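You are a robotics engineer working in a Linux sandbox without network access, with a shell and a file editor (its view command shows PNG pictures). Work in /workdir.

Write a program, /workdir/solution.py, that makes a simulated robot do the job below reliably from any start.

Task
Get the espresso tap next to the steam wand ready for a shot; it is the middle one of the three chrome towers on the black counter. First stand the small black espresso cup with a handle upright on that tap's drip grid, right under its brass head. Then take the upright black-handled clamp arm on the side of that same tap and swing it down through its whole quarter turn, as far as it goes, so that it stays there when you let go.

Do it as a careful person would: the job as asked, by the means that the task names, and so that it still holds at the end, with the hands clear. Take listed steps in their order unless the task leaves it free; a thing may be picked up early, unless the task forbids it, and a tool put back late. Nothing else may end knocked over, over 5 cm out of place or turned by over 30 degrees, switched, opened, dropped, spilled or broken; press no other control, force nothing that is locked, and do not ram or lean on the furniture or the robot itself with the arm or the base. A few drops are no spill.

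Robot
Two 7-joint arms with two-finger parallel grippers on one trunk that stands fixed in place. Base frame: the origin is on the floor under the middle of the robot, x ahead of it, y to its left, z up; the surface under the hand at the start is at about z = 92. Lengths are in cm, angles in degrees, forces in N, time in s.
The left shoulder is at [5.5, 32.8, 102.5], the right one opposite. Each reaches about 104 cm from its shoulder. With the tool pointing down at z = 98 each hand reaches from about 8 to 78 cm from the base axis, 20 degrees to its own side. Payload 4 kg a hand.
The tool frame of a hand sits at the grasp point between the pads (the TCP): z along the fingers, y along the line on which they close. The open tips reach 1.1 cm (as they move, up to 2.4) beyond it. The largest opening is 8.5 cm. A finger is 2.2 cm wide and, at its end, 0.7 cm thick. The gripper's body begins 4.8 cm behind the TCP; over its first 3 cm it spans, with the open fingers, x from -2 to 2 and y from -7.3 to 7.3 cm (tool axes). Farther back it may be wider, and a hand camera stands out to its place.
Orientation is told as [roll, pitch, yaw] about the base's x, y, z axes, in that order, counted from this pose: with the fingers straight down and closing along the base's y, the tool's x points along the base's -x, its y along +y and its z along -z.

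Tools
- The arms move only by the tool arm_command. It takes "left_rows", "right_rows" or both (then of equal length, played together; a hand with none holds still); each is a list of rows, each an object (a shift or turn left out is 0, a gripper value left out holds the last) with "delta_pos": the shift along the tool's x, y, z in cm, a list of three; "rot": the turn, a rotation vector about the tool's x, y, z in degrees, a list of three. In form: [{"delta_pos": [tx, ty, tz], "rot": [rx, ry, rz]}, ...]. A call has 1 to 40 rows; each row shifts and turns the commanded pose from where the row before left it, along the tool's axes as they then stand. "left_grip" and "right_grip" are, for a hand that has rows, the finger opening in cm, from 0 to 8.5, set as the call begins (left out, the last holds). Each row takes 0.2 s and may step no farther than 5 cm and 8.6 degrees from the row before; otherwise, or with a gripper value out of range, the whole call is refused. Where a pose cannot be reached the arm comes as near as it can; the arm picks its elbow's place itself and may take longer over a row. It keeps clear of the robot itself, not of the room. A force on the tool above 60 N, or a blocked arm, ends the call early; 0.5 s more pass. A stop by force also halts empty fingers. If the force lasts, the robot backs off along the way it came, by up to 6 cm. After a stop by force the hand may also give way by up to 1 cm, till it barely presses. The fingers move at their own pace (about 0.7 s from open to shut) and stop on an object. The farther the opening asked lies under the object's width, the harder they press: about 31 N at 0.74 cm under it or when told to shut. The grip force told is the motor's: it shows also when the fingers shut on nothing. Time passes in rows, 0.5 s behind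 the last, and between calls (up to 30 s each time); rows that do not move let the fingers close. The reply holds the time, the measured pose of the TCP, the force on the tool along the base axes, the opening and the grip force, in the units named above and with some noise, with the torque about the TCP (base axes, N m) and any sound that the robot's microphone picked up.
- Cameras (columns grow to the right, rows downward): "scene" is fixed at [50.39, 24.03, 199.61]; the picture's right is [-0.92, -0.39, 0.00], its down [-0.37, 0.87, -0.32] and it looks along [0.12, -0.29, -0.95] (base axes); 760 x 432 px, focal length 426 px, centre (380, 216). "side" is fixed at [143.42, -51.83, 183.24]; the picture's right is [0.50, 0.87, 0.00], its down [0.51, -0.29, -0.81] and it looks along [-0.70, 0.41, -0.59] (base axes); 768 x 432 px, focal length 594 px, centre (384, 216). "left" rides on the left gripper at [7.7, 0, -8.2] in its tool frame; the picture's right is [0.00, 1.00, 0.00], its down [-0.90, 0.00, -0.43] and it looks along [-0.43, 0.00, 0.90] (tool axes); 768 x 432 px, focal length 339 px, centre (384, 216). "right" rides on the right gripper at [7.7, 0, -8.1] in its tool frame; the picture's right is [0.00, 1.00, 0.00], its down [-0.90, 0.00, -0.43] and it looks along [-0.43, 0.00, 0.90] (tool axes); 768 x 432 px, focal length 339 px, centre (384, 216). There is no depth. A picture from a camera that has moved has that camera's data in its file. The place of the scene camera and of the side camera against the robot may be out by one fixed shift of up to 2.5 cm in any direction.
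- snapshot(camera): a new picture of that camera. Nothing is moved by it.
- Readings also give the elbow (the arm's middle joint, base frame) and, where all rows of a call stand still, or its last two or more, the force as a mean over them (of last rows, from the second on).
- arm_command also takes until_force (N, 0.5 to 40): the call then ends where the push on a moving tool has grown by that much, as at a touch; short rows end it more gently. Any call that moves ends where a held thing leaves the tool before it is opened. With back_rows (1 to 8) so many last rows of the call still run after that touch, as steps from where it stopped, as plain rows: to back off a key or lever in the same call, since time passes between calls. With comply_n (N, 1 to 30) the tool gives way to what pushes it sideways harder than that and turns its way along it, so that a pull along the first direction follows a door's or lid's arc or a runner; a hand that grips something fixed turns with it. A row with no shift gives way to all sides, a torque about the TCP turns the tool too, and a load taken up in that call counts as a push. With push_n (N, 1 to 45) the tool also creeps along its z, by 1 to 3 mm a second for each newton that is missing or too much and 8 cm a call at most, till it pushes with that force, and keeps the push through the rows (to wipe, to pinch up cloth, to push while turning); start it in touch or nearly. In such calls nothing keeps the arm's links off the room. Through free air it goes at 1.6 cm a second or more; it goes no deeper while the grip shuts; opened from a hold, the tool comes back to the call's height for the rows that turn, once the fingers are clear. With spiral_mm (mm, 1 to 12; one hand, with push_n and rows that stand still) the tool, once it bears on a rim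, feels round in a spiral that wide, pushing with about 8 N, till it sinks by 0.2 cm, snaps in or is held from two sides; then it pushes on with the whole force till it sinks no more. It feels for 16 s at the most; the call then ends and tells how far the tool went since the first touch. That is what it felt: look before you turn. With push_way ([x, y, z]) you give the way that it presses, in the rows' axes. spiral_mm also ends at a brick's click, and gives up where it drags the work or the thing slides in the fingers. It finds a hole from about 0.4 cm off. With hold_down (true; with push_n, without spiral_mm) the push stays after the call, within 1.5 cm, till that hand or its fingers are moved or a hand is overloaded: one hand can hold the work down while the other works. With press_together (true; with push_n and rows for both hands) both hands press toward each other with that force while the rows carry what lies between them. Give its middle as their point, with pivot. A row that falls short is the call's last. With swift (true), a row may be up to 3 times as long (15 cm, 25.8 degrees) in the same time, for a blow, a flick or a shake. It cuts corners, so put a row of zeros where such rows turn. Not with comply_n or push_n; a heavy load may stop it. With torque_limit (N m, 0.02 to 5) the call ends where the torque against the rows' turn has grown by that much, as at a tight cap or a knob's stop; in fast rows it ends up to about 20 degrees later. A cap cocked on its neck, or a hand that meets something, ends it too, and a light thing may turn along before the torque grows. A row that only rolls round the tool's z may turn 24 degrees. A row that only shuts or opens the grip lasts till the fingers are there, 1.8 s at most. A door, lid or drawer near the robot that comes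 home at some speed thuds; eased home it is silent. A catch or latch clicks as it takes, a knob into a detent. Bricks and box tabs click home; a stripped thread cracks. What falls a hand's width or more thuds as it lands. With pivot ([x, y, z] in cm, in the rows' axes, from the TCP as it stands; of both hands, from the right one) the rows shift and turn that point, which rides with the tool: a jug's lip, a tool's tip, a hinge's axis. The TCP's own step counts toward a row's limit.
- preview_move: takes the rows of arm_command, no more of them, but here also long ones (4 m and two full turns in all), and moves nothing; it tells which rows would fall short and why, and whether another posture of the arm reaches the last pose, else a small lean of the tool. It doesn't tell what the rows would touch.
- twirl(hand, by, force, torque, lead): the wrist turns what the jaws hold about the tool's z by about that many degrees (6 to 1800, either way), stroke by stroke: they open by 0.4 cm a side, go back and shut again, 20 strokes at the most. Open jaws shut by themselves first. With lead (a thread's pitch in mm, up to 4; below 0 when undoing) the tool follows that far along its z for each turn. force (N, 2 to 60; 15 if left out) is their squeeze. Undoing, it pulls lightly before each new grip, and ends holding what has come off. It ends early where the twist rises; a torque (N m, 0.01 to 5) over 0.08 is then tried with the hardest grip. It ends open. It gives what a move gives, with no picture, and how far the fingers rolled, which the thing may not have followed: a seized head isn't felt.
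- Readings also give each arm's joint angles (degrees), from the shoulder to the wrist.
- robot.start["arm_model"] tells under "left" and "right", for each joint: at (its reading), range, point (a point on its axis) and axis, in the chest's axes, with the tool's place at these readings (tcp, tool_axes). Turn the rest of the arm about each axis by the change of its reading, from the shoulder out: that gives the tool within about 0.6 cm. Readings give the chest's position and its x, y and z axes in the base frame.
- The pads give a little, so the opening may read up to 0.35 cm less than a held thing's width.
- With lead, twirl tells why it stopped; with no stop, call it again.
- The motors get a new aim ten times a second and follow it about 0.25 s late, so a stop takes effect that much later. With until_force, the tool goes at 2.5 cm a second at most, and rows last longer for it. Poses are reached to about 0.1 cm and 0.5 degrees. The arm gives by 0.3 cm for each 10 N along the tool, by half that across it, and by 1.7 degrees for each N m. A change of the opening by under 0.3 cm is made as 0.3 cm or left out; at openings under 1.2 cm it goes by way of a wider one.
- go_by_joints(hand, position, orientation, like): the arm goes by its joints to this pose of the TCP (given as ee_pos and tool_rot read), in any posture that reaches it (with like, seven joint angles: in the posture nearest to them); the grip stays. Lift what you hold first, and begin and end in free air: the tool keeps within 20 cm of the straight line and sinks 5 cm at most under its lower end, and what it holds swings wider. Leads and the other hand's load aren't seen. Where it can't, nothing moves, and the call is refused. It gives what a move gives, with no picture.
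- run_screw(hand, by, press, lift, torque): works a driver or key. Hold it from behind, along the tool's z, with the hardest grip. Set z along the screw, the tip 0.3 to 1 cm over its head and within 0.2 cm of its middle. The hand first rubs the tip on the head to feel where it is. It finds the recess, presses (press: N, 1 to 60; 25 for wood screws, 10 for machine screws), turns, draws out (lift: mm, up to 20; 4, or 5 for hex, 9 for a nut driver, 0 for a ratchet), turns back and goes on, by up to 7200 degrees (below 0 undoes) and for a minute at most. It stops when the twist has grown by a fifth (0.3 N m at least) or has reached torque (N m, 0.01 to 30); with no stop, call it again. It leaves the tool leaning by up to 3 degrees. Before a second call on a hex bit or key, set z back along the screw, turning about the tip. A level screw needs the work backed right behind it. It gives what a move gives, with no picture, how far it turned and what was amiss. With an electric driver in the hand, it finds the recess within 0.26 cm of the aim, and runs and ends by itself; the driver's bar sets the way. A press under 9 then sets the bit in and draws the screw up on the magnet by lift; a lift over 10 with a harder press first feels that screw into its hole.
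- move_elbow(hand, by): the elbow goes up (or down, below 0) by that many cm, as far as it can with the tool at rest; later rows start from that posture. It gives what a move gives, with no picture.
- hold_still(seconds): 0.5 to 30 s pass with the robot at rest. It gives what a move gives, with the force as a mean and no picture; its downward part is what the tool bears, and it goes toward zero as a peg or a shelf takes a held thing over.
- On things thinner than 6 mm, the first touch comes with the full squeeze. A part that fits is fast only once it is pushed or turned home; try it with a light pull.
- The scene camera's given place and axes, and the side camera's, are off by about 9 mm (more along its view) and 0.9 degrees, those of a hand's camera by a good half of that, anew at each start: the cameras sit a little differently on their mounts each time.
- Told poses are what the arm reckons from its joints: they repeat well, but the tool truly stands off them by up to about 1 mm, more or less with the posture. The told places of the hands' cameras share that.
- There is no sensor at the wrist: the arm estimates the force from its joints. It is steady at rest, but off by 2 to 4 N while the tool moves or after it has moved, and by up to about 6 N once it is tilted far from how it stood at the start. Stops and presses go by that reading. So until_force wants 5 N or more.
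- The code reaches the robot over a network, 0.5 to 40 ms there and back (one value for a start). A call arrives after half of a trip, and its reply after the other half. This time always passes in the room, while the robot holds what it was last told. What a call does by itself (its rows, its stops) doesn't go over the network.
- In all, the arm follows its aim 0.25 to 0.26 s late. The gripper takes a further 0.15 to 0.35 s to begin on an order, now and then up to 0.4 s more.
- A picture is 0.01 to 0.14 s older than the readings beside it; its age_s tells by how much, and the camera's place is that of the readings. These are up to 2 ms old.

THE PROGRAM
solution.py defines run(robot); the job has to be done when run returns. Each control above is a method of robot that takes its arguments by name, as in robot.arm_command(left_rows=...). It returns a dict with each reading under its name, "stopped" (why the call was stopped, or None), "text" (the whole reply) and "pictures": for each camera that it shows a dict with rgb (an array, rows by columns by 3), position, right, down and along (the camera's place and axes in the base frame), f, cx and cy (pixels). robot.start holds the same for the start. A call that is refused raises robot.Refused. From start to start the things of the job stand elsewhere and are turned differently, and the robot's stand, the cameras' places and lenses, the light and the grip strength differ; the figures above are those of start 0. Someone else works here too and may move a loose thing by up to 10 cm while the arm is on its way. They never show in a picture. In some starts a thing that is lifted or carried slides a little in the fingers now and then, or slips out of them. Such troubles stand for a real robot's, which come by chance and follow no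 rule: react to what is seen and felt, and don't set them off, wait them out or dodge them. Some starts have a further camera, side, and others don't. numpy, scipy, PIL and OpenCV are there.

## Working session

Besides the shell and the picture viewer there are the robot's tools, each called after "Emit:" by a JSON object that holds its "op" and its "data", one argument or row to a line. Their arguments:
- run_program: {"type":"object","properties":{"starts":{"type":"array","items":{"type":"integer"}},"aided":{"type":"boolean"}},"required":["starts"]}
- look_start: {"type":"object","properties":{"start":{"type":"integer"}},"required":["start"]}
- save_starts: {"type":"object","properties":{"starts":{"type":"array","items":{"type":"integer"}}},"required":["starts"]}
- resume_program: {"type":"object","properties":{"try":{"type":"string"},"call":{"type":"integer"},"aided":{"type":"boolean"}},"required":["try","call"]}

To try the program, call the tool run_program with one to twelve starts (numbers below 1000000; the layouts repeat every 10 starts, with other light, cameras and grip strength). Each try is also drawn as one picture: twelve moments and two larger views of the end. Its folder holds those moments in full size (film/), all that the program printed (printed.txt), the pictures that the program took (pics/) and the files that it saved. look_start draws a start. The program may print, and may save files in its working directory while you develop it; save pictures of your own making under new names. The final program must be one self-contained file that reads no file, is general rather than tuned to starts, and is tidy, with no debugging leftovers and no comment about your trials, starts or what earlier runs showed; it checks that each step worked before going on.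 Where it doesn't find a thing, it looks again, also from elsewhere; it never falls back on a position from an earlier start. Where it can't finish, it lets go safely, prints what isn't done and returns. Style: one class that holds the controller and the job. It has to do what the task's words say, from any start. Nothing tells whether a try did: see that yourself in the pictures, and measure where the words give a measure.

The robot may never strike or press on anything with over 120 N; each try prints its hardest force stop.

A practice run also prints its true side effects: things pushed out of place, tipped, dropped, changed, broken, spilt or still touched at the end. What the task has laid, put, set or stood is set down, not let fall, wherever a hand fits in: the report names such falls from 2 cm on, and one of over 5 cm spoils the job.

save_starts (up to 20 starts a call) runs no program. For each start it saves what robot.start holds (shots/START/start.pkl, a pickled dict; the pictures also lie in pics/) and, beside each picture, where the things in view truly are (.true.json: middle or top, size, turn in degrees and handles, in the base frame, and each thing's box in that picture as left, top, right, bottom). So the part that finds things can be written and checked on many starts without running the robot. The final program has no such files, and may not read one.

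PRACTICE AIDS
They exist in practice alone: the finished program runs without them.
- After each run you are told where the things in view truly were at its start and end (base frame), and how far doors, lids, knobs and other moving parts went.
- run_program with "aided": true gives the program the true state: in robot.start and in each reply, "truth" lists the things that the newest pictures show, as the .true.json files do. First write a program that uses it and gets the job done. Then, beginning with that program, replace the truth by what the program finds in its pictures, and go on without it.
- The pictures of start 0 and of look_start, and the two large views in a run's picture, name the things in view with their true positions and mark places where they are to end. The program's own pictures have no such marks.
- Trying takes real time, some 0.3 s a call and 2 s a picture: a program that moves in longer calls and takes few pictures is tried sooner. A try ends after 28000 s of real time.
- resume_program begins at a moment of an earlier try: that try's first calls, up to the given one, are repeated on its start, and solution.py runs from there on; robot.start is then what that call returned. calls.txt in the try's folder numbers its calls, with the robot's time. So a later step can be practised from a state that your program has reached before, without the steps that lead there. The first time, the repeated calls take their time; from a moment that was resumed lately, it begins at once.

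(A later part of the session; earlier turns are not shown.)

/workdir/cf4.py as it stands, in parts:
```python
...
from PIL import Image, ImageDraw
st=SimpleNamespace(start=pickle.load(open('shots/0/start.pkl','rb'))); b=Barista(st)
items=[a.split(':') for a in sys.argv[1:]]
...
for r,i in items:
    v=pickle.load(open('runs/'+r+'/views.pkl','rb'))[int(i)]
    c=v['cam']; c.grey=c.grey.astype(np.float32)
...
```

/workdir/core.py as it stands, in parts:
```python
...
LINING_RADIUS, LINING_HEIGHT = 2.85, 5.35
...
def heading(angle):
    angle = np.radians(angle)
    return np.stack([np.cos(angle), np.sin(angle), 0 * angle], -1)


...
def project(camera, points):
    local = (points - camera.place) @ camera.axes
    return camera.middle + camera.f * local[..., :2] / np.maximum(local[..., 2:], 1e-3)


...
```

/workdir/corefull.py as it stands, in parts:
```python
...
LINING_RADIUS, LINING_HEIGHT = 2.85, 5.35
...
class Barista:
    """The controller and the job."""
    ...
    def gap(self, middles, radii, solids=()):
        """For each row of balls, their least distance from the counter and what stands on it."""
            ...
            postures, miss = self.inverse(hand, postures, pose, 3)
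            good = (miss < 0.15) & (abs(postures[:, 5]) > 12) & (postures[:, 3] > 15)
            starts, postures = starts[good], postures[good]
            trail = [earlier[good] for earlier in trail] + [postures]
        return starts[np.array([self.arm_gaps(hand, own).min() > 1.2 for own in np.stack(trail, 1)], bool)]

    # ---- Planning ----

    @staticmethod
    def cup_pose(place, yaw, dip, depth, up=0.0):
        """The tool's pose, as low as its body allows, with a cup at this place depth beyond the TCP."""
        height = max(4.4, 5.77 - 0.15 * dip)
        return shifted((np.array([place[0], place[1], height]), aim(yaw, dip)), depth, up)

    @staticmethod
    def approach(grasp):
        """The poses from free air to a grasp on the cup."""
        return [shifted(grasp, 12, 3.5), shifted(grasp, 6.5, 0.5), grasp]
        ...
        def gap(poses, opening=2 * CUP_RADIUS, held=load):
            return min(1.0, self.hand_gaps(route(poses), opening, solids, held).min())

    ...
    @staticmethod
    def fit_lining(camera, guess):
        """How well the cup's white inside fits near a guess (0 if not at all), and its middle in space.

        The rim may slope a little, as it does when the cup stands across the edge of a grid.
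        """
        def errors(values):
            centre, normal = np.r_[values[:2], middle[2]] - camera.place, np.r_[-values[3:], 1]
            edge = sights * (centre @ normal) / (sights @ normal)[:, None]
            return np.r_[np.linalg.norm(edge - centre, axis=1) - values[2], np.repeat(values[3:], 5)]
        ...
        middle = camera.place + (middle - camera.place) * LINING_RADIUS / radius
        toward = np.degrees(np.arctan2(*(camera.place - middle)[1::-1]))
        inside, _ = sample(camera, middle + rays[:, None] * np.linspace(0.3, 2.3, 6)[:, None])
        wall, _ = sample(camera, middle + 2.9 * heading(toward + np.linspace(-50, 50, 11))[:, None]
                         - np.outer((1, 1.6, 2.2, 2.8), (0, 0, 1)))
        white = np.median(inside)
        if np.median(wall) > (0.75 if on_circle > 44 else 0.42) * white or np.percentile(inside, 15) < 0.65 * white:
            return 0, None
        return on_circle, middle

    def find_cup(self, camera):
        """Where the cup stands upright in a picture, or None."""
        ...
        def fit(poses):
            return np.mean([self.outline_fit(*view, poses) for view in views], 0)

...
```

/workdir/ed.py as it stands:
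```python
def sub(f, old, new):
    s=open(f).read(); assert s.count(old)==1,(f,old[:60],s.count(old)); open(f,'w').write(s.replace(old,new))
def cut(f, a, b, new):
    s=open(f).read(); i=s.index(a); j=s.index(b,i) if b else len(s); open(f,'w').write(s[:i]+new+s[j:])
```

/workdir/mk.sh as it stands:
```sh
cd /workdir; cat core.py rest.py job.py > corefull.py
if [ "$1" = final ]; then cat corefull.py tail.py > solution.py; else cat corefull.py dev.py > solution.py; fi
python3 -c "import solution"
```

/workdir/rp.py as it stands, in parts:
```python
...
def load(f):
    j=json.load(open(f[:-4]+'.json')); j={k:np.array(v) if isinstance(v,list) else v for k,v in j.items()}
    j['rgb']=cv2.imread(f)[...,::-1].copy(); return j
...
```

View /workdir/v/cf4.png

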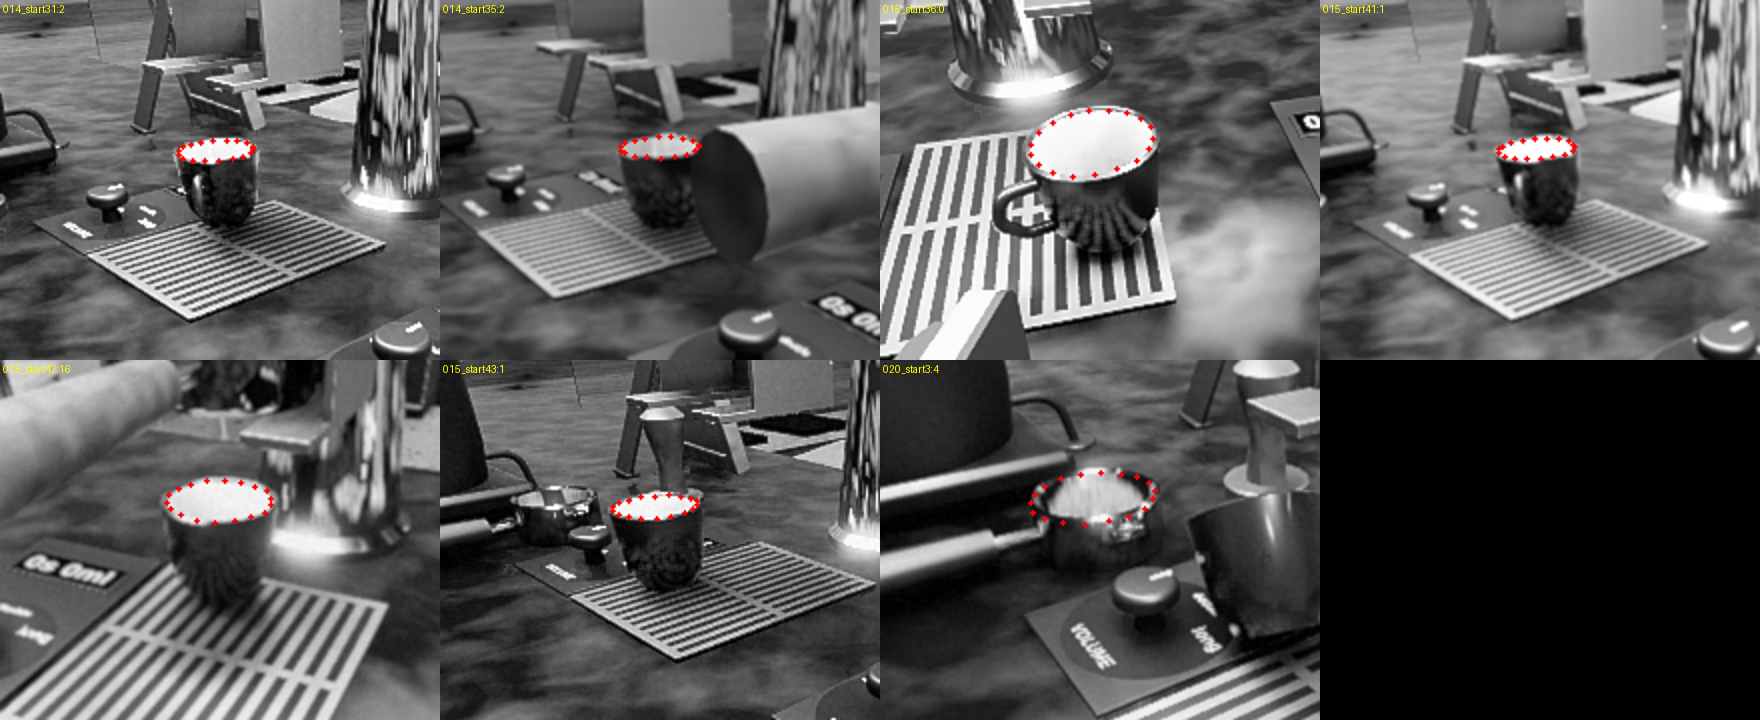

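```bash
cd /workdir && export OMP_NUM_THREADS=1 OPENBLAS_NUM_THREADS=1 && cat rp.py | head -20 && cat > cf5.py <<'E'
from rp import *
import re, inspect, textwrap, corefull
src=textwrap.dedent(inspect.getsource(Barista.fit_lining)).replace('@staticmethod\n','')
src=src.replace("    return on_circle, middle","    LOG.append((on_circle,radius,np.linalg.norm(slope),np.median(wall)/white,np.percentile(inside,15)/white,np.percentile(inside,85)/white,white,sharp.sum(),(abs(fit.fun[:len(sights)]) < 0.08).sum(),middle.copy()))\n    return on_circle, middle")
LOG=[]; ns=dict(vars(corefull)); ns['LOG']=LOG; exec(src,ns); Barista.fit_lining=staticmethod(ns['fit_lining'])
st=SimpleNamespace(start=pickle.load(open('shots/0/start.pkl','rb'))); b=Barista(st)
out=[]
for r in sorted(sum([glob.glob(a) for a in sys.argv[1:]],[])):
    if not os.path.exists(r+'/views.pkl'): continue
    for i,v in enumerate(pickle.load(open(r+'/views.pkl','rb'))):
        c=v['cam']; c.grey=c.grey.astype(np.float32); LOG.clear()
        q=b.find_cup(c)
        for L in LOG:
            m=L[-1]; scale=(c.place[2]-LINING_HEIGHT)/(c.place[2]-m[2]); foot=(c.place+(m-c.place)*scale)*(1,1,0)
            out.append((r[5:],i,q is not None and np.linalg.norm(q-foot)<0.4,scale,foot,L[:-1],m,np.linalg.norm(c.place-m)))
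pickle.dump(out,open('v/cf5.pkl','wb'))
E
timeout 570 python3 cf5.py 'runs/02[0127]*' 'runs/01[4-7]*' && python3 - <<'E'
import pickle,numpy as np
np.set_printoptions(precision=2,suppress=True,linewidth=200)
o=pickle.load(open('/workdir/v/cf5.pkl','rb'))
T=[x for x in o if x[2] and not (x[0]=='020_start3' and x[1]==4)]
A=np.array([(x[3],*x[5],x[7]) for x in T]); print(len(T),'scale on radius slope wall p15 p85 white sharp on08 dist')
print(np.percentile(A,[0,1,5,50,95,99,100],axis=0))
for x in o:
    if not x[2] or (x[0]=='020_start3' and x[1]==4): print(x[0],x[1],x[2],np.array([x[3],*x[5],x[7]]),x[4][:2],x[6])
E
```

```text
"""Replay the hand pictures of a run through look()/find_cup."""
from corefull import *
import pickle,json,glob,sys,os
np.set_printoptions(precision=2,suppress=True,linewidth=170)
def load(f):
    j=json.load(open(f[:-4]+'.json')); j={k:np.array(v) if isinstance(v,list) else v for k,v in j.items()}
    j['rgb']=cv2.imread(f)[...,::-1].copy(); return j
def replay(run,start):
    st=pickle.load(open(f'shots/{start}/start.pkl','rb'))
    b=Barista(SimpleNamespace(start=st)); b.find_bar(); out=[]
    for f in sorted(glob.glob(f'{run}/pics/*_{b.hand}.png'))[1:]:
        b.picture=lambda cam,f=f: load(f)
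        c=b.look(b.hand); out.append((f,c))
    return b,out
if __name__=='__main__':
    b,out=replay(sys.argv[1],int(sys.argv[2]))
    print(b.bar)
    for f,c in out: print(f[-13:],c and c.place,c and b.find_cup(c))
    pickle.dump(out,open('v/'+os.path.basename(sys.argv[1])+'.pkl','wb'))
356 scale on radius slope wall p15 p85 white sharp on08 dist
[[  0.96  34.     2.72   0.     0.     0.71   1.   121.36  40.    24.     9.62]
 [  0.96  35.55   2.74   0.01   0.     0.77   1.   129.51  46.    26.     9.93]
 [  0.98  39.     2.79   0.01   0.04   0.86   1.01 151.98  51.    30.    10.96]
 [  1.    49.     2.86   0.04   0.19   0.94   1.05 217.92  60.    42.    27.33]
 [  1.02  56.     2.91   0.11   0.33   0.99   1.15 252.93  60.    53.    56.66]
 [  1.04  57.     2.97   0.14   0.39   1.     1.24 254.85  60.    56.    63.2 ]
 [  1.05  58.     3.     0.18   0.47   1.     1.36 254.95  60.    58.    63.91]]
014_start30 2 False [  0.93  35.     2.66   0.09   0.12   0.73   1.05 174.35  49.    28.    64.53] [-20.9   47.17] [-20.45  51.06   3.82]
014_start30 2 False [ 0.83 49.    2.37  0.05  0.44  0.72  1.18 98.61 52.   42.   70.32] [-11.89  43.17] [-8.72 53.77  0.84]
014_start30 7 False [ 0.8  34.    2.27  0.04  0.37  0.79  1.2  92.45 38.   34.   35.09] [-10.42  46.03] [-8.88 52.08  1.85]
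014_start30 11 False [ 0.91 52.    2.6   0.03  0.4   0.87  1.27 78.42 53.   47.   82.09] [-8.15 47.62] [-8.57 53.48  1.07]
014_start31 8 False [  0.9   47.     2.55   0.03   0.32   0.82   1.33 103.05  52.    43.    83.8 ] [-12.67  47.29] [-13.36  54.4    0.4 ]
014_start32 10 False [ 0.89 45.    2.54  0.05  0.26  0.85  1.32 90.7  46.   45.   85.19] [-17.79  47.82] [-19.43  55.11  -0.11]
014_start33 4 False [  0.95  43.     2.72   0.1    0.13   0.91   1.04 209.12  59.    28.    32.61] [-5.89 48.04] [-5.45 49.38  4.72]
014_start33 5 False [  0.88  34.     2.51   0.04   0.13   0.71   1.04 204.71  54.    31.    27.61] [-5.83 47.51] [-5.08 50.45  4.17]
014_start33 6 False [  0.85  39.     2.41   0.04   0.14   0.8    1.03 226.51  55.    38.    22.4 ] [-5.16 47.99] [-4.64 51.14  3.99]
014_start33 7 False [  0.87  39.     2.49   0.06   0.4    0.96   1.03 201.72  55.    27.    53.99] [ 6.11 27.1 ] [ 8.56 33.22  3.61]
014_start34 2 False [  0.93  44.     2.64   0.11   0.15   0.86   1.07 191.26  57.    33.    66.1 ] [-12.02  47.21] [-10.8   51.5    3.68]
014_start34 3 False [  0.89  35.     2.55   0.13   0.13   0.95   1.08 226.03  60.    34.    32.05] [-12.17  49.13] [-10.98  51.85   3.77]
014_start34 4 False [  0.9   43.     2.56   0.01   0.15   0.94   1.07 228.75  55.    42.    31.05] [-11.75  48.93] [-10.91  51.55   3.89]
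014_start34 12 False [  1.    50.     2.86   0.14   0.14   0.92   1.04 234.63  59.    38.    75.98] [-9.94 49.86] [-9.92 49.63  5.51]
014_start35 9 False [ 0.91 49.    2.59  0.05  0.38  0.84  1.38 92.28 51.   47.   81.19] [-10.48  47.63] [-11.07  53.64   0.97]
015_start36 3 False [  1.01  41.     2.88   0.09   0.12   0.91   1.03 235.29  60.    29.    45.96] [ 1.63 49.68] [ 1.34 49.35  5.58]
015_start36 15 False [  0.9   51.     2.57   0.04   0.36   0.81   1.71 127.25  52.    47.    85.09] [14.51 47.59] [16.59 54.24  0.48]
015_start37 8 False [  0.89  52.     2.53   0.05   0.29   0.83   1.33 111.84  55.    52.    85.95] [-19.33  47.87] [-21.26  55.48  -0.37]
015_start38 10 False [  0.9   51.     2.57   0.04   0.32   0.87   1.28 125.82  51.    48.    83.86] [-16.53  47.36] [-17.61  54.14   0.66]
015_start40 0 False [ 0.78 54.    2.22  0.03  0.35  0.67  1.28 88.42 55.   51.   58.53] [-13.31  43.9 ] [-8.25 54.76  0.39]
015_start40 8 False [  1.03  39.     2.95   0.02   0.09   0.91   1.03 188.52  43.    27.    75.07] [-19.6   49.85] [-19.08  47.78   6.79]
015_start40 8 False [ 0.9  51.    2.56  0.02  0.43  0.79  1.44 84.11 55.   47.   82.84] [-8.16 47.5 ] [-8.65 54.44  0.34]
015_start41 8 False [  0.91  50.     2.6    0.03   0.34   0.8    1.31 113.46  52.    50.    81.66] [-12.66  47.33] [-13.25  53.21   1.25]
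015_start42 10 False [  0.9   51.     2.57   0.05   0.31   0.89   1.32 100.42  52.    47.    84.24] [-17.79  47.75] [-19.25  54.26   0.5 ]
015_start42 20 False [  0.97  35.     2.76   0.02   0.22   0.79   1.22 176.09  52.    24.    17.46] [-5.47  1.65] [-5.57  1.3   4.95]
015_start43 3 False [  0.97  40.     2.76   0.09   0.1    0.83   1.05 194.28  59.    32.    34.05] [-6.07 47.88] [-5.75 48.79  4.94]
015_start43 4 False [  0.94  36.     2.67   0.02   0.1    0.93   1.05 186.04  56.    27.    31.66] [-6.4  48.67] [-5.62 50.28  4.5 ]
015_start43 5 False [  0.87  38.     2.47   0.1    0.1    0.74   1.06 181.74  56.    25.    26.72] [-6.24 47.88] [-5.05 50.97  3.96]
015_start43 7 False [  0.88  40.     2.52   0.09   0.1    0.83   1.04 199.2   57.    29.    24.37] [-6.14 48.17] [-5.2  50.6   4.21]
015_start44 1 False [  0.89  34.     2.53   0.14   0.07   0.9    1.01 208.26  44.    28.    64.59] [-24.03  45.13] [-23.6   51.84   2.64]
015_start44 3 False [  0.95  43.     2.7    0.06   0.07   0.94   1.08 193.21  60.    37.    30.49] [-12.24  49.32] [-11.67  50.6    4.61]
015_start44 4 False [  0.94  40.     2.67   0.05   0.07   0.94   1.06 203.63  59.    37.    28.94] [-11.94  49.44] [-11.38  50.94   4.47]
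015_start44 6 False [  0.88  36.     2.5    0.03   0.42   0.91   1.18 115.54  56.    25.    31.17] [16.38 38.16] [19.91 38.99  4.27]
015_start44 8 False [  0.98  41.     2.78   0.17   0.12   0.88   1.06 185.02  60.    32.    77.66] [-9.95 49.84] [-10.09  51.3    4.33]
015_start45 8 False [ 0.89 46.    2.54  0.05  0.39  0.81  1.43 92.69 49.   46.   83.63] [-10.4   47.69] [-11.21  55.02  -0.05]
016_start0 0 False [  0.8   52.     2.27   0.03   0.39   0.69   1.27 112.51  53.    50.    55.39] [-14.19  45.65] [-8.45 54.14  0.63]
016_start0 3 False [  1.04  45.     2.98   0.01   0.08   0.92   1.04 190.12  55.    35.    73.78] [-19.65  49.9 ] [-19.    47.3    7.23]
016_start0 3 False [ 0.89 51.    2.55  0.04  0.41  0.85  1.29 86.04 54.   49.   82.69] [-8.2  47.69] [-8.65 54.76  0.06]
016_start0 10 False [  1.03  36.     2.94   0.01   0.09   0.9    1.04 214.57  56.    31.    74.76] [-19.67  49.92] [-19.21  48.09   6.67]
016_start0 10 False [ 0.9  51.    2.56  0.01  0.44  0.74  1.29 96.98 55.   47.   82.07] [-8.22 47.69] [-8.67 54.29  0.42]
016_start1 3 False [  0.89  51.     2.53   0.04   0.33   0.81   1.31 108.12  54.    44.    83.71] [-12.68  47.23] [-13.47  54.9    0.09]
016_start1 7 False [  0.94  36.     2.68   0.04   0.05   0.94   1.05 226.3   37.    30.    64.61] [ 0.94 37.98] [ 2.62 41.11  3.79]
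016_start1 10 False [  0.89  46.     2.55   0.01   0.32   0.81   1.27 114.32  51.    42.    83.16] [-12.69  47.21] [-13.4   54.44   0.38]
016_start3 0 False [  0.9   34.     2.56   0.06   0.14   0.94   1.02 200.84  55.    20.    60.81] [-6.88 47.66] [-4.16 52.58  2.97]
016_start3 1 False [  0.91  38.     2.6    0.05   0.21   0.77   1.13 172.95  54.    27.    62.08] [-7.79 43.48] [-5.9  48.35  4.09]
016_start5 3 False [ 0.92 48.    2.61  0.06  0.43  0.85  1.4  81.87 50.   45.   81.04] [-10.49  47.69] [-11.07  53.16   1.33]
016_start5 10 False [ 0.92 53.    2.61  0.06  0.45  0.85  1.41 87.11 54.   49.   81.11] [-10.5   47.68] [-11.07  53.21   1.28]
017_start40 8 False [ 0.89 51.    2.55  0.03  0.42  0.8   1.36 85.06 54.   46.   83.24] [-8.18 47.54] [-8.67 54.73  0.17]
017_start41 8 False [  0.92  45.     2.62   0.03   0.34   0.83   1.32 112.42  48.    41.    81.01] [-12.65  47.35] [-13.19  52.69   1.63]
017_start42 8 False [  0.79  51.     2.25   0.04   0.31   0.87   1.13 108.59  52.    50.    45.54] [-18.27  46.17] [-19.26  54.34   0.48]
020_start0 0 False [  0.79  52.     2.26   0.03   0.4    0.68   1.23 114.16  53.    49.    55.77] [-14.18  45.66] [-8.27 54.42  0.49]
020_start0 7 False [  0.79  52.     2.25   0.04   0.38   0.73   1.28 103.35  53.    51.    55.83] [-14.17  45.67] [-8.23 54.48  0.46]
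020_start0 8 False [  0.97  41.     2.77   0.11   0.09   0.88   1.04 215.16  60.    36.    36.66] [-20.11  50.57] [-20.24  51.4    4.67]
020_start0 8 False [  0.82  52.     2.33   0.03   0.39   0.75   1.37 103.57  54.    52.    41.94] [-9.86 48.64] [-8.55 54.29  0.45]
020_start1 9 False [  0.82  51.     2.35   0.02   0.3    0.71   1.15 102.37  53.    50.    41.3 ] [-13.6   48.39] [-13.34  54.02   0.72]
020_start3 4 True [  0.95  34.     2.72   0.14   0.13   0.89   1.04 199.38  54.    27.    35.09] [-6.3  47.62] [-5.81 49.03  4.7 ]
020_start3 8 False [  0.93  39.     2.66   0.14   0.11   0.92   1.04 195.67  53.    25.    34.97] [-6.77 48.06] [-5.91 49.98  4.42]
020_start4 3 False [  0.94  37.     2.67   0.08   0.08   0.92   1.07 211.86  60.    32.    29.72] [-12.29  49.09] [-11.65  50.64   4.47]
020_start4 4 False [  0.9   41.     2.55   0.01   0.09   0.94   1.07 214.18  59.    36.    31.06] [-12.17  49.05] [-11.06  51.71   3.85]
020_start6 3 False [  0.91  40.     2.6    0.17   0.12   0.94   1.05 228.54  60.    33.    50.98] [ 1.55 49.92] [ 4.12 52.95  3.2 ]
020_start6 4 False [  0.91  47.     2.6    0.17   0.12   0.93   1.03 221.78  60.    36.    50.86] [ 1.52 49.91] [ 4.03 52.87  3.25]
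021_start54 3 False [  0.95  38.     2.7    0.09   0.09   0.93   1.05 201.4   60.    34.    32.47] [-12.44  48.9 ] [-11.83  50.26   4.61]
021_start54 3 False [  0.94  45.     2.68   0.03   0.1    0.92   1.04 200.92  51.    39.    33.15] [-12.38  49.27] [-11.65  50.93   4.46]
021_start54 5 False [  0.9   42.     2.55   0.1    0.13   0.9    1.04 202.27  55.    32.    39.73] [-11.24  47.5 ] [-10.64  51.29   3.75]
021_start54 6 False [  0.97  38.     2.75   0.07   0.1    0.93   1.05 206.65  60.    30.    43.16] [-12.66  49.94] [-11.94  50.95   4.59]
021_start54 10 False [  1.02  36.     2.9    0.06   0.11   0.95   1.01 250.87  57.    31.    46.47] [-11.6   48.64] [-11.82  47.91   5.74]
021_start54 10 False [  0.94  43.     2.67   0.13   0.12   0.94   1.02 249.48  54.    38.    50.86] [-11.73  49.  ] [-10.88  51.77   3.86]
021_start54 17 False [  0.92  58.     2.61   0.17   0.37   0.73   1.18 204.56  60.    54.    30.29] [-18.53  14.34] [-17.76  15.69   3.36]
021_start54 17 False [  0.88  35.     2.52   0.16   0.09   0.86   1.02 219.84  45.    26.    58.44] [-23.98  46.21] [-23.59  52.34   2.47]
021_start54 17 False [  0.89  38.     2.53   0.03   0.35   0.93   1.04 193.83  48.    27.    74.82] [ 7.76 51.66] [12.19 58.32  2.55]
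021_start54 19 False [  0.96  42.     2.74   0.14   0.1    0.94   1.07 217.3   60.    31.    43.63] [-12.61  50.13] [-11.76  51.34   4.44]
021_start54 23 False [  0.94  34.     2.67   0.14   0.11   0.95   1.06 215.29  60.    31.    50.59] [-11.7   48.87] [-10.87  51.55   3.91]
021_start54 23 False [  0.99  37.     2.83   0.07   0.11   0.95   1.06 212.76  55.    30.    47.91] [-11.78  49.13] [-11.71  49.36   5.23]
021_start54 23 False [ 0.8  51.    2.29  0.07  0.49  0.84  1.95 97.55 51.   50.   60.06] [-2.84 46.  ] [ 2.39 55.17  0.03]
021_start54 32 False [  1.01  45.     2.86   0.05   0.14   0.89   1.05 212.06  59.    35.    75.87] [-9.96 49.91] [-9.93 49.58  5.58]
022_start42 2 False [  0.78  49.     2.21   0.04   0.51   0.74   1.13 112.67  53.    38.    64.82] [-21.4   38.86] [-19.43  52.67   1.17]
022_start42 5 False [  0.79  51.     2.25   0.04   0.3    0.86   1.19 114.38  52.    48.    44.56] [-18.22  46.36] [-19.3   54.26   0.48]
022_start42 14 False [  0.77  46.     2.2    0.05   0.5    0.71   1.15 116.72  52.    35.    63.8 ] [-21.93  39.19] [-19.43  52.79   1.15]
022_start42 26 False [ 0.91 51.    2.6   0.04  0.26  0.86  1.28 88.24 51.   50.   83.36] [-17.78  47.76] [-19.09  53.6    1.  ]
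027_start0 0 False [  0.79  51.     2.25   0.03   0.41   0.66   1.26 112.13  52.    47.    55.94] [-14.21  45.65] [-8.19 54.54  0.42]
027_start0 10 False [  0.79  50.     2.26   0.03   0.45   0.73   1.19 112.21  52.    46.    61.66] [-12.94  43.43] [-8.44 54.42  0.56]
027_start0 12 False [  0.94  39.     2.67   0.05   0.09   0.96   1.08 194.4   54.    33.    34.25] [-19.28  48.58] [-19.7   50.43   4.41]
027_start0 13 False [  0.93  37.     2.66   0.09   0.12   0.95   1.06 198.6   59.    26.    35.06] [-22.47  48.75] [-21.7   50.66   4.35]
027_start0 14 False [  0.79  52.     2.26   0.03   0.42   0.74   1.23 114.61  52.    46.    58.79] [-13.64  44.53] [-8.38 54.47  0.55]
027_start0 18 False [  0.95  35.     2.69   0.05   0.09   1.     1.   254.82  45.    33.    56.11] [-10.05  29.58] [-9.04 32.35  4.52]
027_start1 0 False [  0.83  40.     2.38   0.07   0.38   0.87   1.05 190.98  52.    32.    78.65] [ 9.21 50.3 ] [17.3  59.61  1.02]
027_start2 9 False [  0.79  51.     2.24   0.03   0.3    0.86   1.17 115.29  53.    49.    45.4 ] [-18.22  46.19] [-19.25  54.45   0.43]
027_start3 4 False [  0.93  35.     2.65   0.06   0.14   0.93   1.05 193.81  53.    31.    33.89] [-6.03 48.16] [-5.38 50.25  4.36]
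027_start3 10 False [  0.82  41.     2.35   0.15   0.21   0.91   1.04 187.62  59.    28.    80.13] [-8.08 47.41] [-1.64 59.1   0.8 ]
027_start4 3 False [  0.94  42.     2.67   0.05   0.09   0.92   1.08 209.68  60.    38.    29.81] [-12.19  49.28] [-11.54  50.86   4.46]
027_start4 4 False [  0.91  42.     2.59   0.06   0.11   0.93   1.07 219.54  60.    35.    29.  ] [-11.8   49.35] [-11.06  51.52   4.1 ]
```

```bash
cd /workdir && export OMP_NUM_THREADS=1 OPENBLAS_NUM_THREADS=1 && grep -n "0.94 < scale" core.py rest.py job.py && python3 - <<'E'
from ed import *
import inspect; print(inspect.signature(sub))
E
cat > cf6.py <<'E'
from rp import *
from PIL import Image, ImageDraw
o=pickle.load(open('v/cf5.pkl','rb'))
ims=[]
for r,i in [('015_start42',20),('027_start0',18),('014_start33',7),('021_start54',17)]:
    v=pickle.load(open('runs/'+r+'/views.pkl','rb'))[i]; c=v['cam']
    im=Image.fromarray(c.grey.clip(0,255).astype(np.uint8)).convert('RGB'); d=ImageDraw.Draw(im)
    for x in o:
        if x[0]==r and x[1]==i:
            for p in project(c,x[6]+LINING_RADIUS*heading(np.arange(0,360,20.))): d.ellipse([p[0]-1,p[1]-1,p[0]+1,p[1]+1],fill='lime' if x[2] else 'red')
    d.text((3,3),r+':%d'%i,fill='yellow'); ims.append(im)
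W=Image.new('RGB',(768*2,432*2))
for k,im in enumerate(ims): W.paste(im,(768*(k%2),432*(k//2)))
W.save('v/cf6.png')
T=np.array([x[4] for x in o if x[2]]); print(T.min(0),np.sort(T[:,1])[-8:])
E
python3 cf6.py
```

```text
rest.py:180:                if 0.94 < scale < 1.08 and self.gap(foot[None, None] + (0, 0, 1), 0.5)[0] > 0:
(f, old, new)
[-31.07  -5.61   0.  ] [44.6  46.12 46.13 46.18 46.21 46.24 46.55 47.62]
```

View /workdir/v/cf6.png

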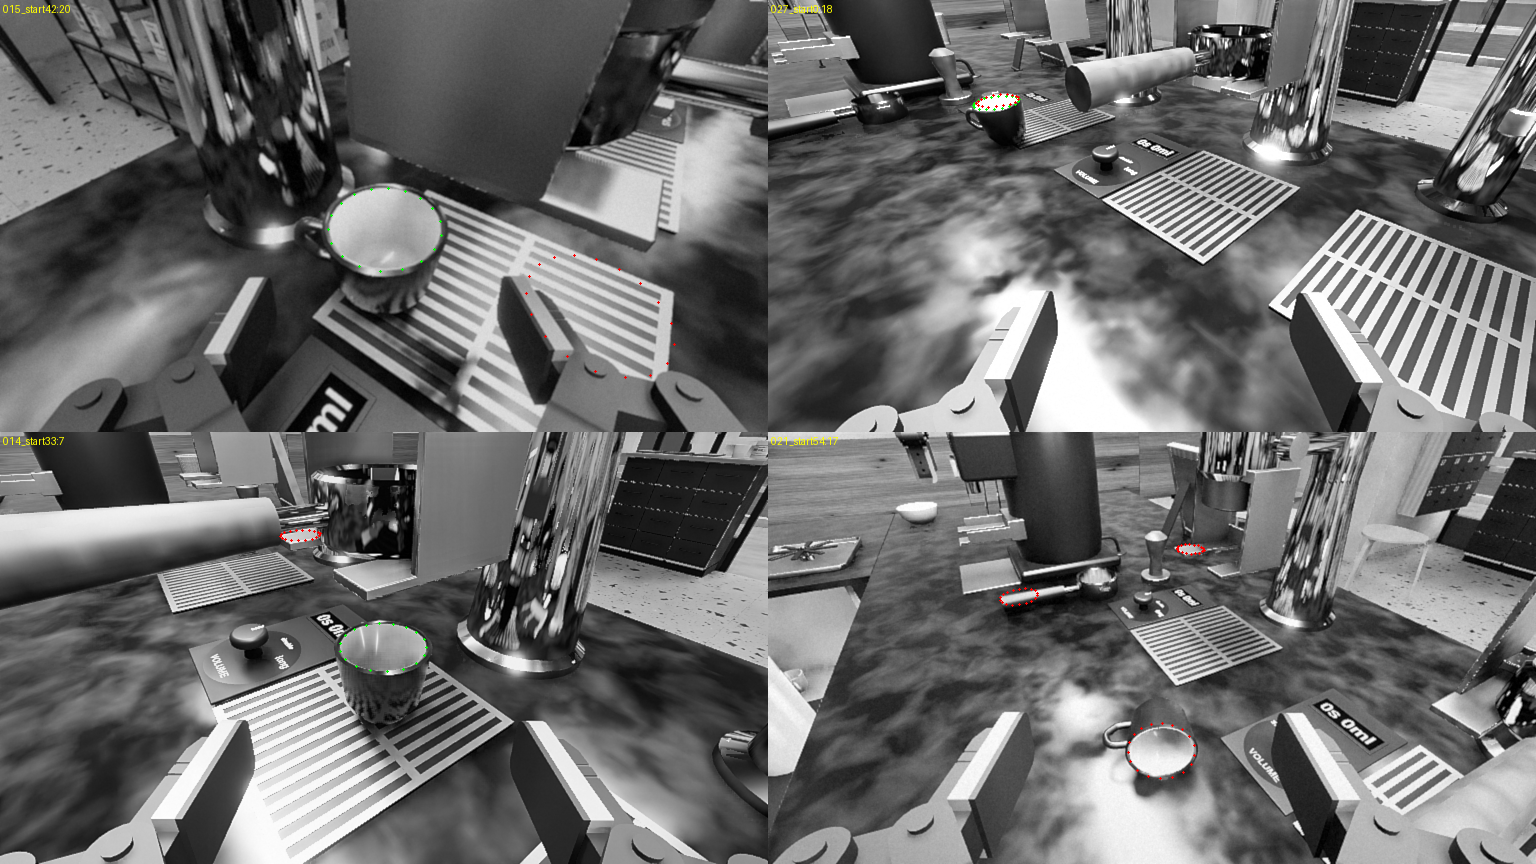

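```bash
cd /workdir && python3 - <<'E'
import pickle,numpy as np
np.set_printoptions(precision=2,suppress=True,linewidth=200)
o=pickle.load(open('/workdir/v/cf5.pkl','rb'))
T=[x for x in o if x[2] and not (x[0]=='020_start3' and x[1]==4)]
F=[x for x in o if (not x[2] or (x[0]=='020_start3' and x[1]==4)) and 0.92<x[3]<1.08 and x[4][1]<48.5 and (x[0],x[1]) not in (('027_start0',18),('016_start1',7))]
print('scale on radius slope wall p15 p85 white sharp on08 dist')
for x in T:
    if x[5][0]<41 or x[5][2]>0.11 or x[4][1]>44: print('T',x[0],x[1],np.array([x[3],*x[5],x[7]]),x[4][:2])
for x in F: print('F',x[0],x[1],np.array([x[3],*x[5],x[7]]),x[4][:2])
E
```

```text
scale on radius slope wall p15 p85 white sharp on08 dist
T 014_start31 6 [  0.99  36.     2.82   0.02   0.2    0.93   1.09 205.08  45.    36.    12.08] [ 0.86 37.92]
T 014_start35 0 [  1.    44.     2.85   0.13   0.21   0.93   1.08 183.92  60.    34.    44.71] [ 2.04 32.65]
T 014_start35 1 [  0.98  40.     2.81   0.04   0.17   0.95   1.03 200.63  60.    30.    39.07] [ 2.39 32.63]
T 014_start35 2 [  0.98  34.     2.8    0.02   0.16   0.91   1.04 200.22  53.    25.    54.01] [ 2.05 32.75]
T 014_start35 4 [  0.99  45.     2.83   0.15   0.22   0.84   1.08 179.21  55.    37.    22.98] [ 1.94 32.59]
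T 014_start35 5 [  1.    38.     2.84   0.11   0.24   0.85   1.09 185.    60.    33.    16.46] [ 2.09 32.61]
T 015_start37 1 [  1.    39.     2.84   0.02   0.13   0.96   1.06 213.31  56.    31.    52.68] [ 2.35 31.39]
T 015_start37 2 [  0.99  40.     2.83   0.05   0.2    0.94   1.05 214.67  59.    36.    45.26] [ 2.12 31.13]
T 015_start39 8 [  0.97  37.     2.77   0.04   0.39   0.99   1.01 130.07  52.    30.    52.64] [16.57  6.12]
T 015_start40 2 [  1.01  37.     2.88   0.02   0.15   0.98   1.03 226.44  59.    31.    56.52] [ 0.45 38.09]
T 015_start41 0 [  1.01  50.     2.88   0.11   0.15   0.95   1.01 251.5   60.    34.    44.03] [ 0.87 37.89]
T 015_start41 4 [  1.01  54.     2.89   0.11   0.18   0.93   1.02 251.    60.    41.    23.52] [ 0.88 37.88]
T 015_start42 11 [  0.99  35.     2.83   0.05   0.3    0.87   1.16 159.65  52.    26.    33.8 ] [0.57 0.3 ]
T 015_start43 9 [  0.99  36.     2.81   0.06   0.     0.87   1.09 209.38  40.    36.    10.57] [-11.47  32.44]
T 015_start43 10 [  0.97  41.     2.78   0.12   0.     0.88   1.09 199.39  46.    41.     9.86] [-11.57  32.41]
T 015_start45 3 [  0.99  41.     2.83   0.13   0.23   0.89   1.07 194.43  57.    32.    25.87] [ 1.95 32.59]
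T 016_start0 2 [  1.    38.     2.86   0.04   0.13   0.99   1.01 250.36  57.    31.    56.74] [ 0.42 38.07]
T 016_start1 5 [  1.01  39.     2.87   0.02   0.13   0.75   1.17 198.71  49.    33.    62.57] [ 0.87 38.01]
T 016_start5 0 [  0.98  40.     2.79   0.11   0.23   0.96   1.05 176.22  56.    30.    49.12] [ 2.28 32.8 ]
T 016_start5 2 [  0.99  35.     2.83   0.02   0.18   0.89   1.05 183.05  48.    28.    53.72] [ 2.13 32.78]
T 016_start5 4 [  0.96  38.     2.74   0.1    0.23   0.89   1.1  145.29  53.    28.    63.67] [ 2.04 32.27]
T 017_start40 2 [  1.    37.     2.86   0.03   0.14   0.98   1.04 226.53  57.    29.    56.78] [ 0.42 38.02]
T 020_start0 2 [  1.01  36.     2.87   0.04   0.14   0.99   1.01 250.94  56.    28.    56.58] [ 0.42 38.02]
T 020_start0 4 [  1.04  52.     2.95   0.08   0.08   0.98   1.   254.    60.    39.    28.39] [ 1.32 44.34]
T 020_start0 5 [  0.99  44.     2.81   0.06   0.09   1.     1.   254.18  56.    30.    63.91] [ 1.28 44.6 ]
T 020_start0 6 [  1.    44.     2.86   0.06   0.06   0.99   1.01 248.54  56.    33.    44.25] [ 1.35 44.4 ]
T 020_start0 7 [  1.03  48.     2.93   0.06   0.07   0.98   1.01 246.74  59.    39.    51.55] [ 1.34 44.38]
T 020_start0 8 [  1.02  39.     2.91   0.03   0.12   0.9    1.04 243.79  49.    33.    34.33] [ 1.22 44.24]
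T 020_start1 2 [  1.    36.     2.85   0.04   0.13   0.98   1.02 231.97  52.    26.    56.3 ] [ 0.82 37.97]
T 020_start1 4 [  1.02  54.     2.9    0.03   0.05   0.98   1.01 247.    60.    43.    30.05] [ 1.38 46.13]
T 020_start1 5 [  1.01  44.     2.87   0.06   0.06   1.     1.   240.61  57.    33.    63.44] [ 1.66 46.55]
T 020_start1 6 [  1.02  51.     2.91   0.09   0.05   0.98   1.01 250.59  60.    32.    44.92] [ 1.58 46.24]
T 020_start1 7 [  1.01  44.     2.89   0.03   0.04   0.99   1.01 234.04  54.    35.    57.28] [ 1.46 46.18]
T 020_start1 8 [  1.02  50.     2.91   0.09   0.05   0.98   1.01 233.67  60.    36.    27.37] [ 1.58 46.21]
T 020_start1 9 [  1.    42.     2.86   0.05   0.08   0.95   1.03 245.39  53.    36.    35.97] [ 1.42 46.12]
T 020_start5 0 [  1.    48.     2.84   0.14   0.22   0.94   1.05 178.7   60.    35.    47.99] [ 2.09 32.69]
T 020_start5 2 [  0.99  39.     2.83   0.03   0.17   0.95   1.05 187.55  51.    30.    53.65] [ 2.14 32.76]
T 020_start7 0 [  1.    43.     2.85   0.12   0.21   0.93   1.06 212.23  55.    33.    37.81] [ 2.23 31.22]
T 020_start7 1 [  0.99  39.     2.83   0.     0.21   0.96   1.03 242.54  51.    29.    50.63] [ 2.28 31.35]
T 027_start0 2 [  1.01  35.     2.87   0.04   0.13   0.99   1.01 251.65  57.    24.    56.63] [ 0.37 38.03]
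T 027_start0 13 [  1.02  49.     2.91   0.14   0.05   0.9    1.02 250.05  60.    41.    27.35] [-10.72  28.59]
T 027_start0 13 [  1.03  47.     2.94   0.18   0.05   0.9    1.02 250.98  59.    38.    27.23] [-10.54  28.68]
T 027_start0 14 [  1.02  50.     2.89   0.13   0.07   0.98   1.   253.89  59.    40.    36.1 ] [-10.68  28.62]
T 027_start0 16 [  1.02  51.     2.89   0.14   0.04   0.88   1.05 226.08  60.    46.    27.31] [-10.76  28.58]
T 027_start0 17 [  1.01  52.     2.89   0.12   0.08   0.95   1.02 248.7   60.    47.    27.45] [-10.72  28.58]
T 027_start0 18 [  1.02  45.     2.9    0.11   0.08   1.     1.   254.75  56.    32.    51.39] [-10.59  28.91]
T 027_start1 2 [  1.    39.     2.84   0.04   0.13   0.99   1.03 230.17  56.    27.    56.23] [ 0.77 37.9 ]
F 014_start30 2 [  0.93  35.     2.66   0.09   0.12   0.73   1.05 174.35  49.    28.    64.53] [-20.9   47.17]
F 014_start33 4 [  0.95  43.     2.72   0.1    0.13   0.91   1.04 209.12  59.    28.    32.61] [-5.89 48.04]
F 014_start34 2 [  0.93  44.     2.64   0.11   0.15   0.86   1.07 191.26  57.    33.    66.1 ] [-12.02  47.21]
F 015_start42 20 [  0.97  35.     2.76   0.02   0.22   0.79   1.22 176.09  52.    24.    17.46] [-5.47  1.65]
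F 015_start43 3 [  0.97  40.     2.76   0.09   0.1    0.83   1.05 194.28  59.    32.    34.05] [-6.07 47.88]
F 020_start3 4 [  0.95  34.     2.72   0.14   0.13   0.89   1.04 199.38  54.    27.    35.09] [-6.3  47.62]
F 020_start3 8 [  0.93  39.     2.66   0.14   0.11   0.92   1.04 195.67  53.    25.    34.97] [-6.77 48.06]
F 027_start3 4 [  0.93  35.     2.65   0.06   0.14   0.93   1.05 193.81  53.    31.    33.89] [-6.03 48.16]
```

```bash
cd /workdir && export OMP_NUM_THREADS=1 OPENBLAS_NUM_THREADS=1 && python3 - <<'E'
from ed import *
sub('rest.py',"if 0.94 < scale < 1.08 and self.gap(foot[None, None] + (0, 0, 1), 0.5)[0] > 0:","if 0.95 < scale < 1.08 and self.gap(foot[None, None] + (0, 0, 2.2), 2.0)[0] > 0:")
E
sh mk.sh final && timeout 560 python3 cf3.py 'runs/0[12][0157]*' | tail -30
```

```text
015_start43 1 new None [-4.06 36.34] []
017_start41 1 new None [ 0.81 38.06] (array([ 1.07, 37.85]), 0)
017_start42 1 both [-1.46 33.86] [-1.15 33.83] (array([-2.15, 33.73]), 0)
020_start0 5 new None [ 1.28 44.6 ] (array([ 1.6 , 44.26]), 0)
020_start1 2 new None [ 0.82 37.97] (array([ 0.82, 37.99]), 0)
020_start1 5 new None [ 1.66 46.55] (array([ 1.64, 46.22]), 0)
020_start5 2 new None [ 2.14 32.76] (array([ 1.97, 32.58]), 0)
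025_start0 2 new None [ 0.54 38.23] (array([ 0.78, 38.01]), 0)
025_start0 10 old [-21.59  48.01] None (array([-20.83,  22.31]), 83)
025_start0 36 old [-21.66  48.42] None (array([-23.42,  20.27]), 83)
025_start0 39 old [-21.79  48.05] None (array([-22.48,  18.13]), 83)
025_start0 75 old [-21.84  48.06] None (array([-20.58,  13.4 ]), 83)
025_start20 2 new None [ 0.55 38.21] (array([ 0.47, 38.2 ]), 0)
025_start20 13 old [-21.76  48.43] None (array([-18.72,  22.37]), 83)
025_start20 33 old [-21.92  47.41] None (array([-22.95,  27.55]), 83)
025_start20 36 old [-21.62  48.29] None (array([-20.15,  28.56]), 83)
025_start20 56 old [-22.14  48.45] None (array([-25.79,  25.86]), 83)
025_start20 59 old [-21.99  48.48] None (array([-24.74,  27.82]), 83)
025_start20 62 old [-21.86  47.4 ] None (array([-22.07,  27.77]), 83)
025_start20 72 old [-23.3   48.39] None (array([-16.81,  28.45]), 83)
027_start0 2 new None [ 0.37 38.03] (array([ 0.8 , 38.01]), 0)
027_start0 13 new None [-10.72  28.59] (array([-9.99, 28.35]), 6)
027_start0 14 new None [-10.68  28.62] (array([-9.99, 28.35]), 6)
027_start0 16 new None [-10.76  28.58] (array([-10.06,  28.36]), 6)
027_start0 17 new None [-10.72  28.58] (array([-10.05,  28.36]), 6)
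027_start0 18 new None [-10.59  28.91] (array([-10.03,  28.34]), 6)
027_start0 19 new None [-10.61  28.83] (array([-10.01,  28.34]), 6)
027_start1 2 new None [ 0.77 37.9 ] (array([ 0.82, 38.02]), 0)
{'both': 306, 'old': 13, 'new': 20, 'none': 288} diff [0.06 0.18 0.27] err [[0.29 0.67 1.36]
 [0.29 0.7  1.38]] 72 102
```

```bash
cd /workdir && mkdir -p bak/v3pre && cp solution.py core.py rest.py job.py bak/v3pre/ && tail -5 solution.py
```

```text
            print(f"Not done: {'; '.join(name for _, name in steps)}. Reason: {trouble}.")


def run(robot):
    Barista(robot).work()
```

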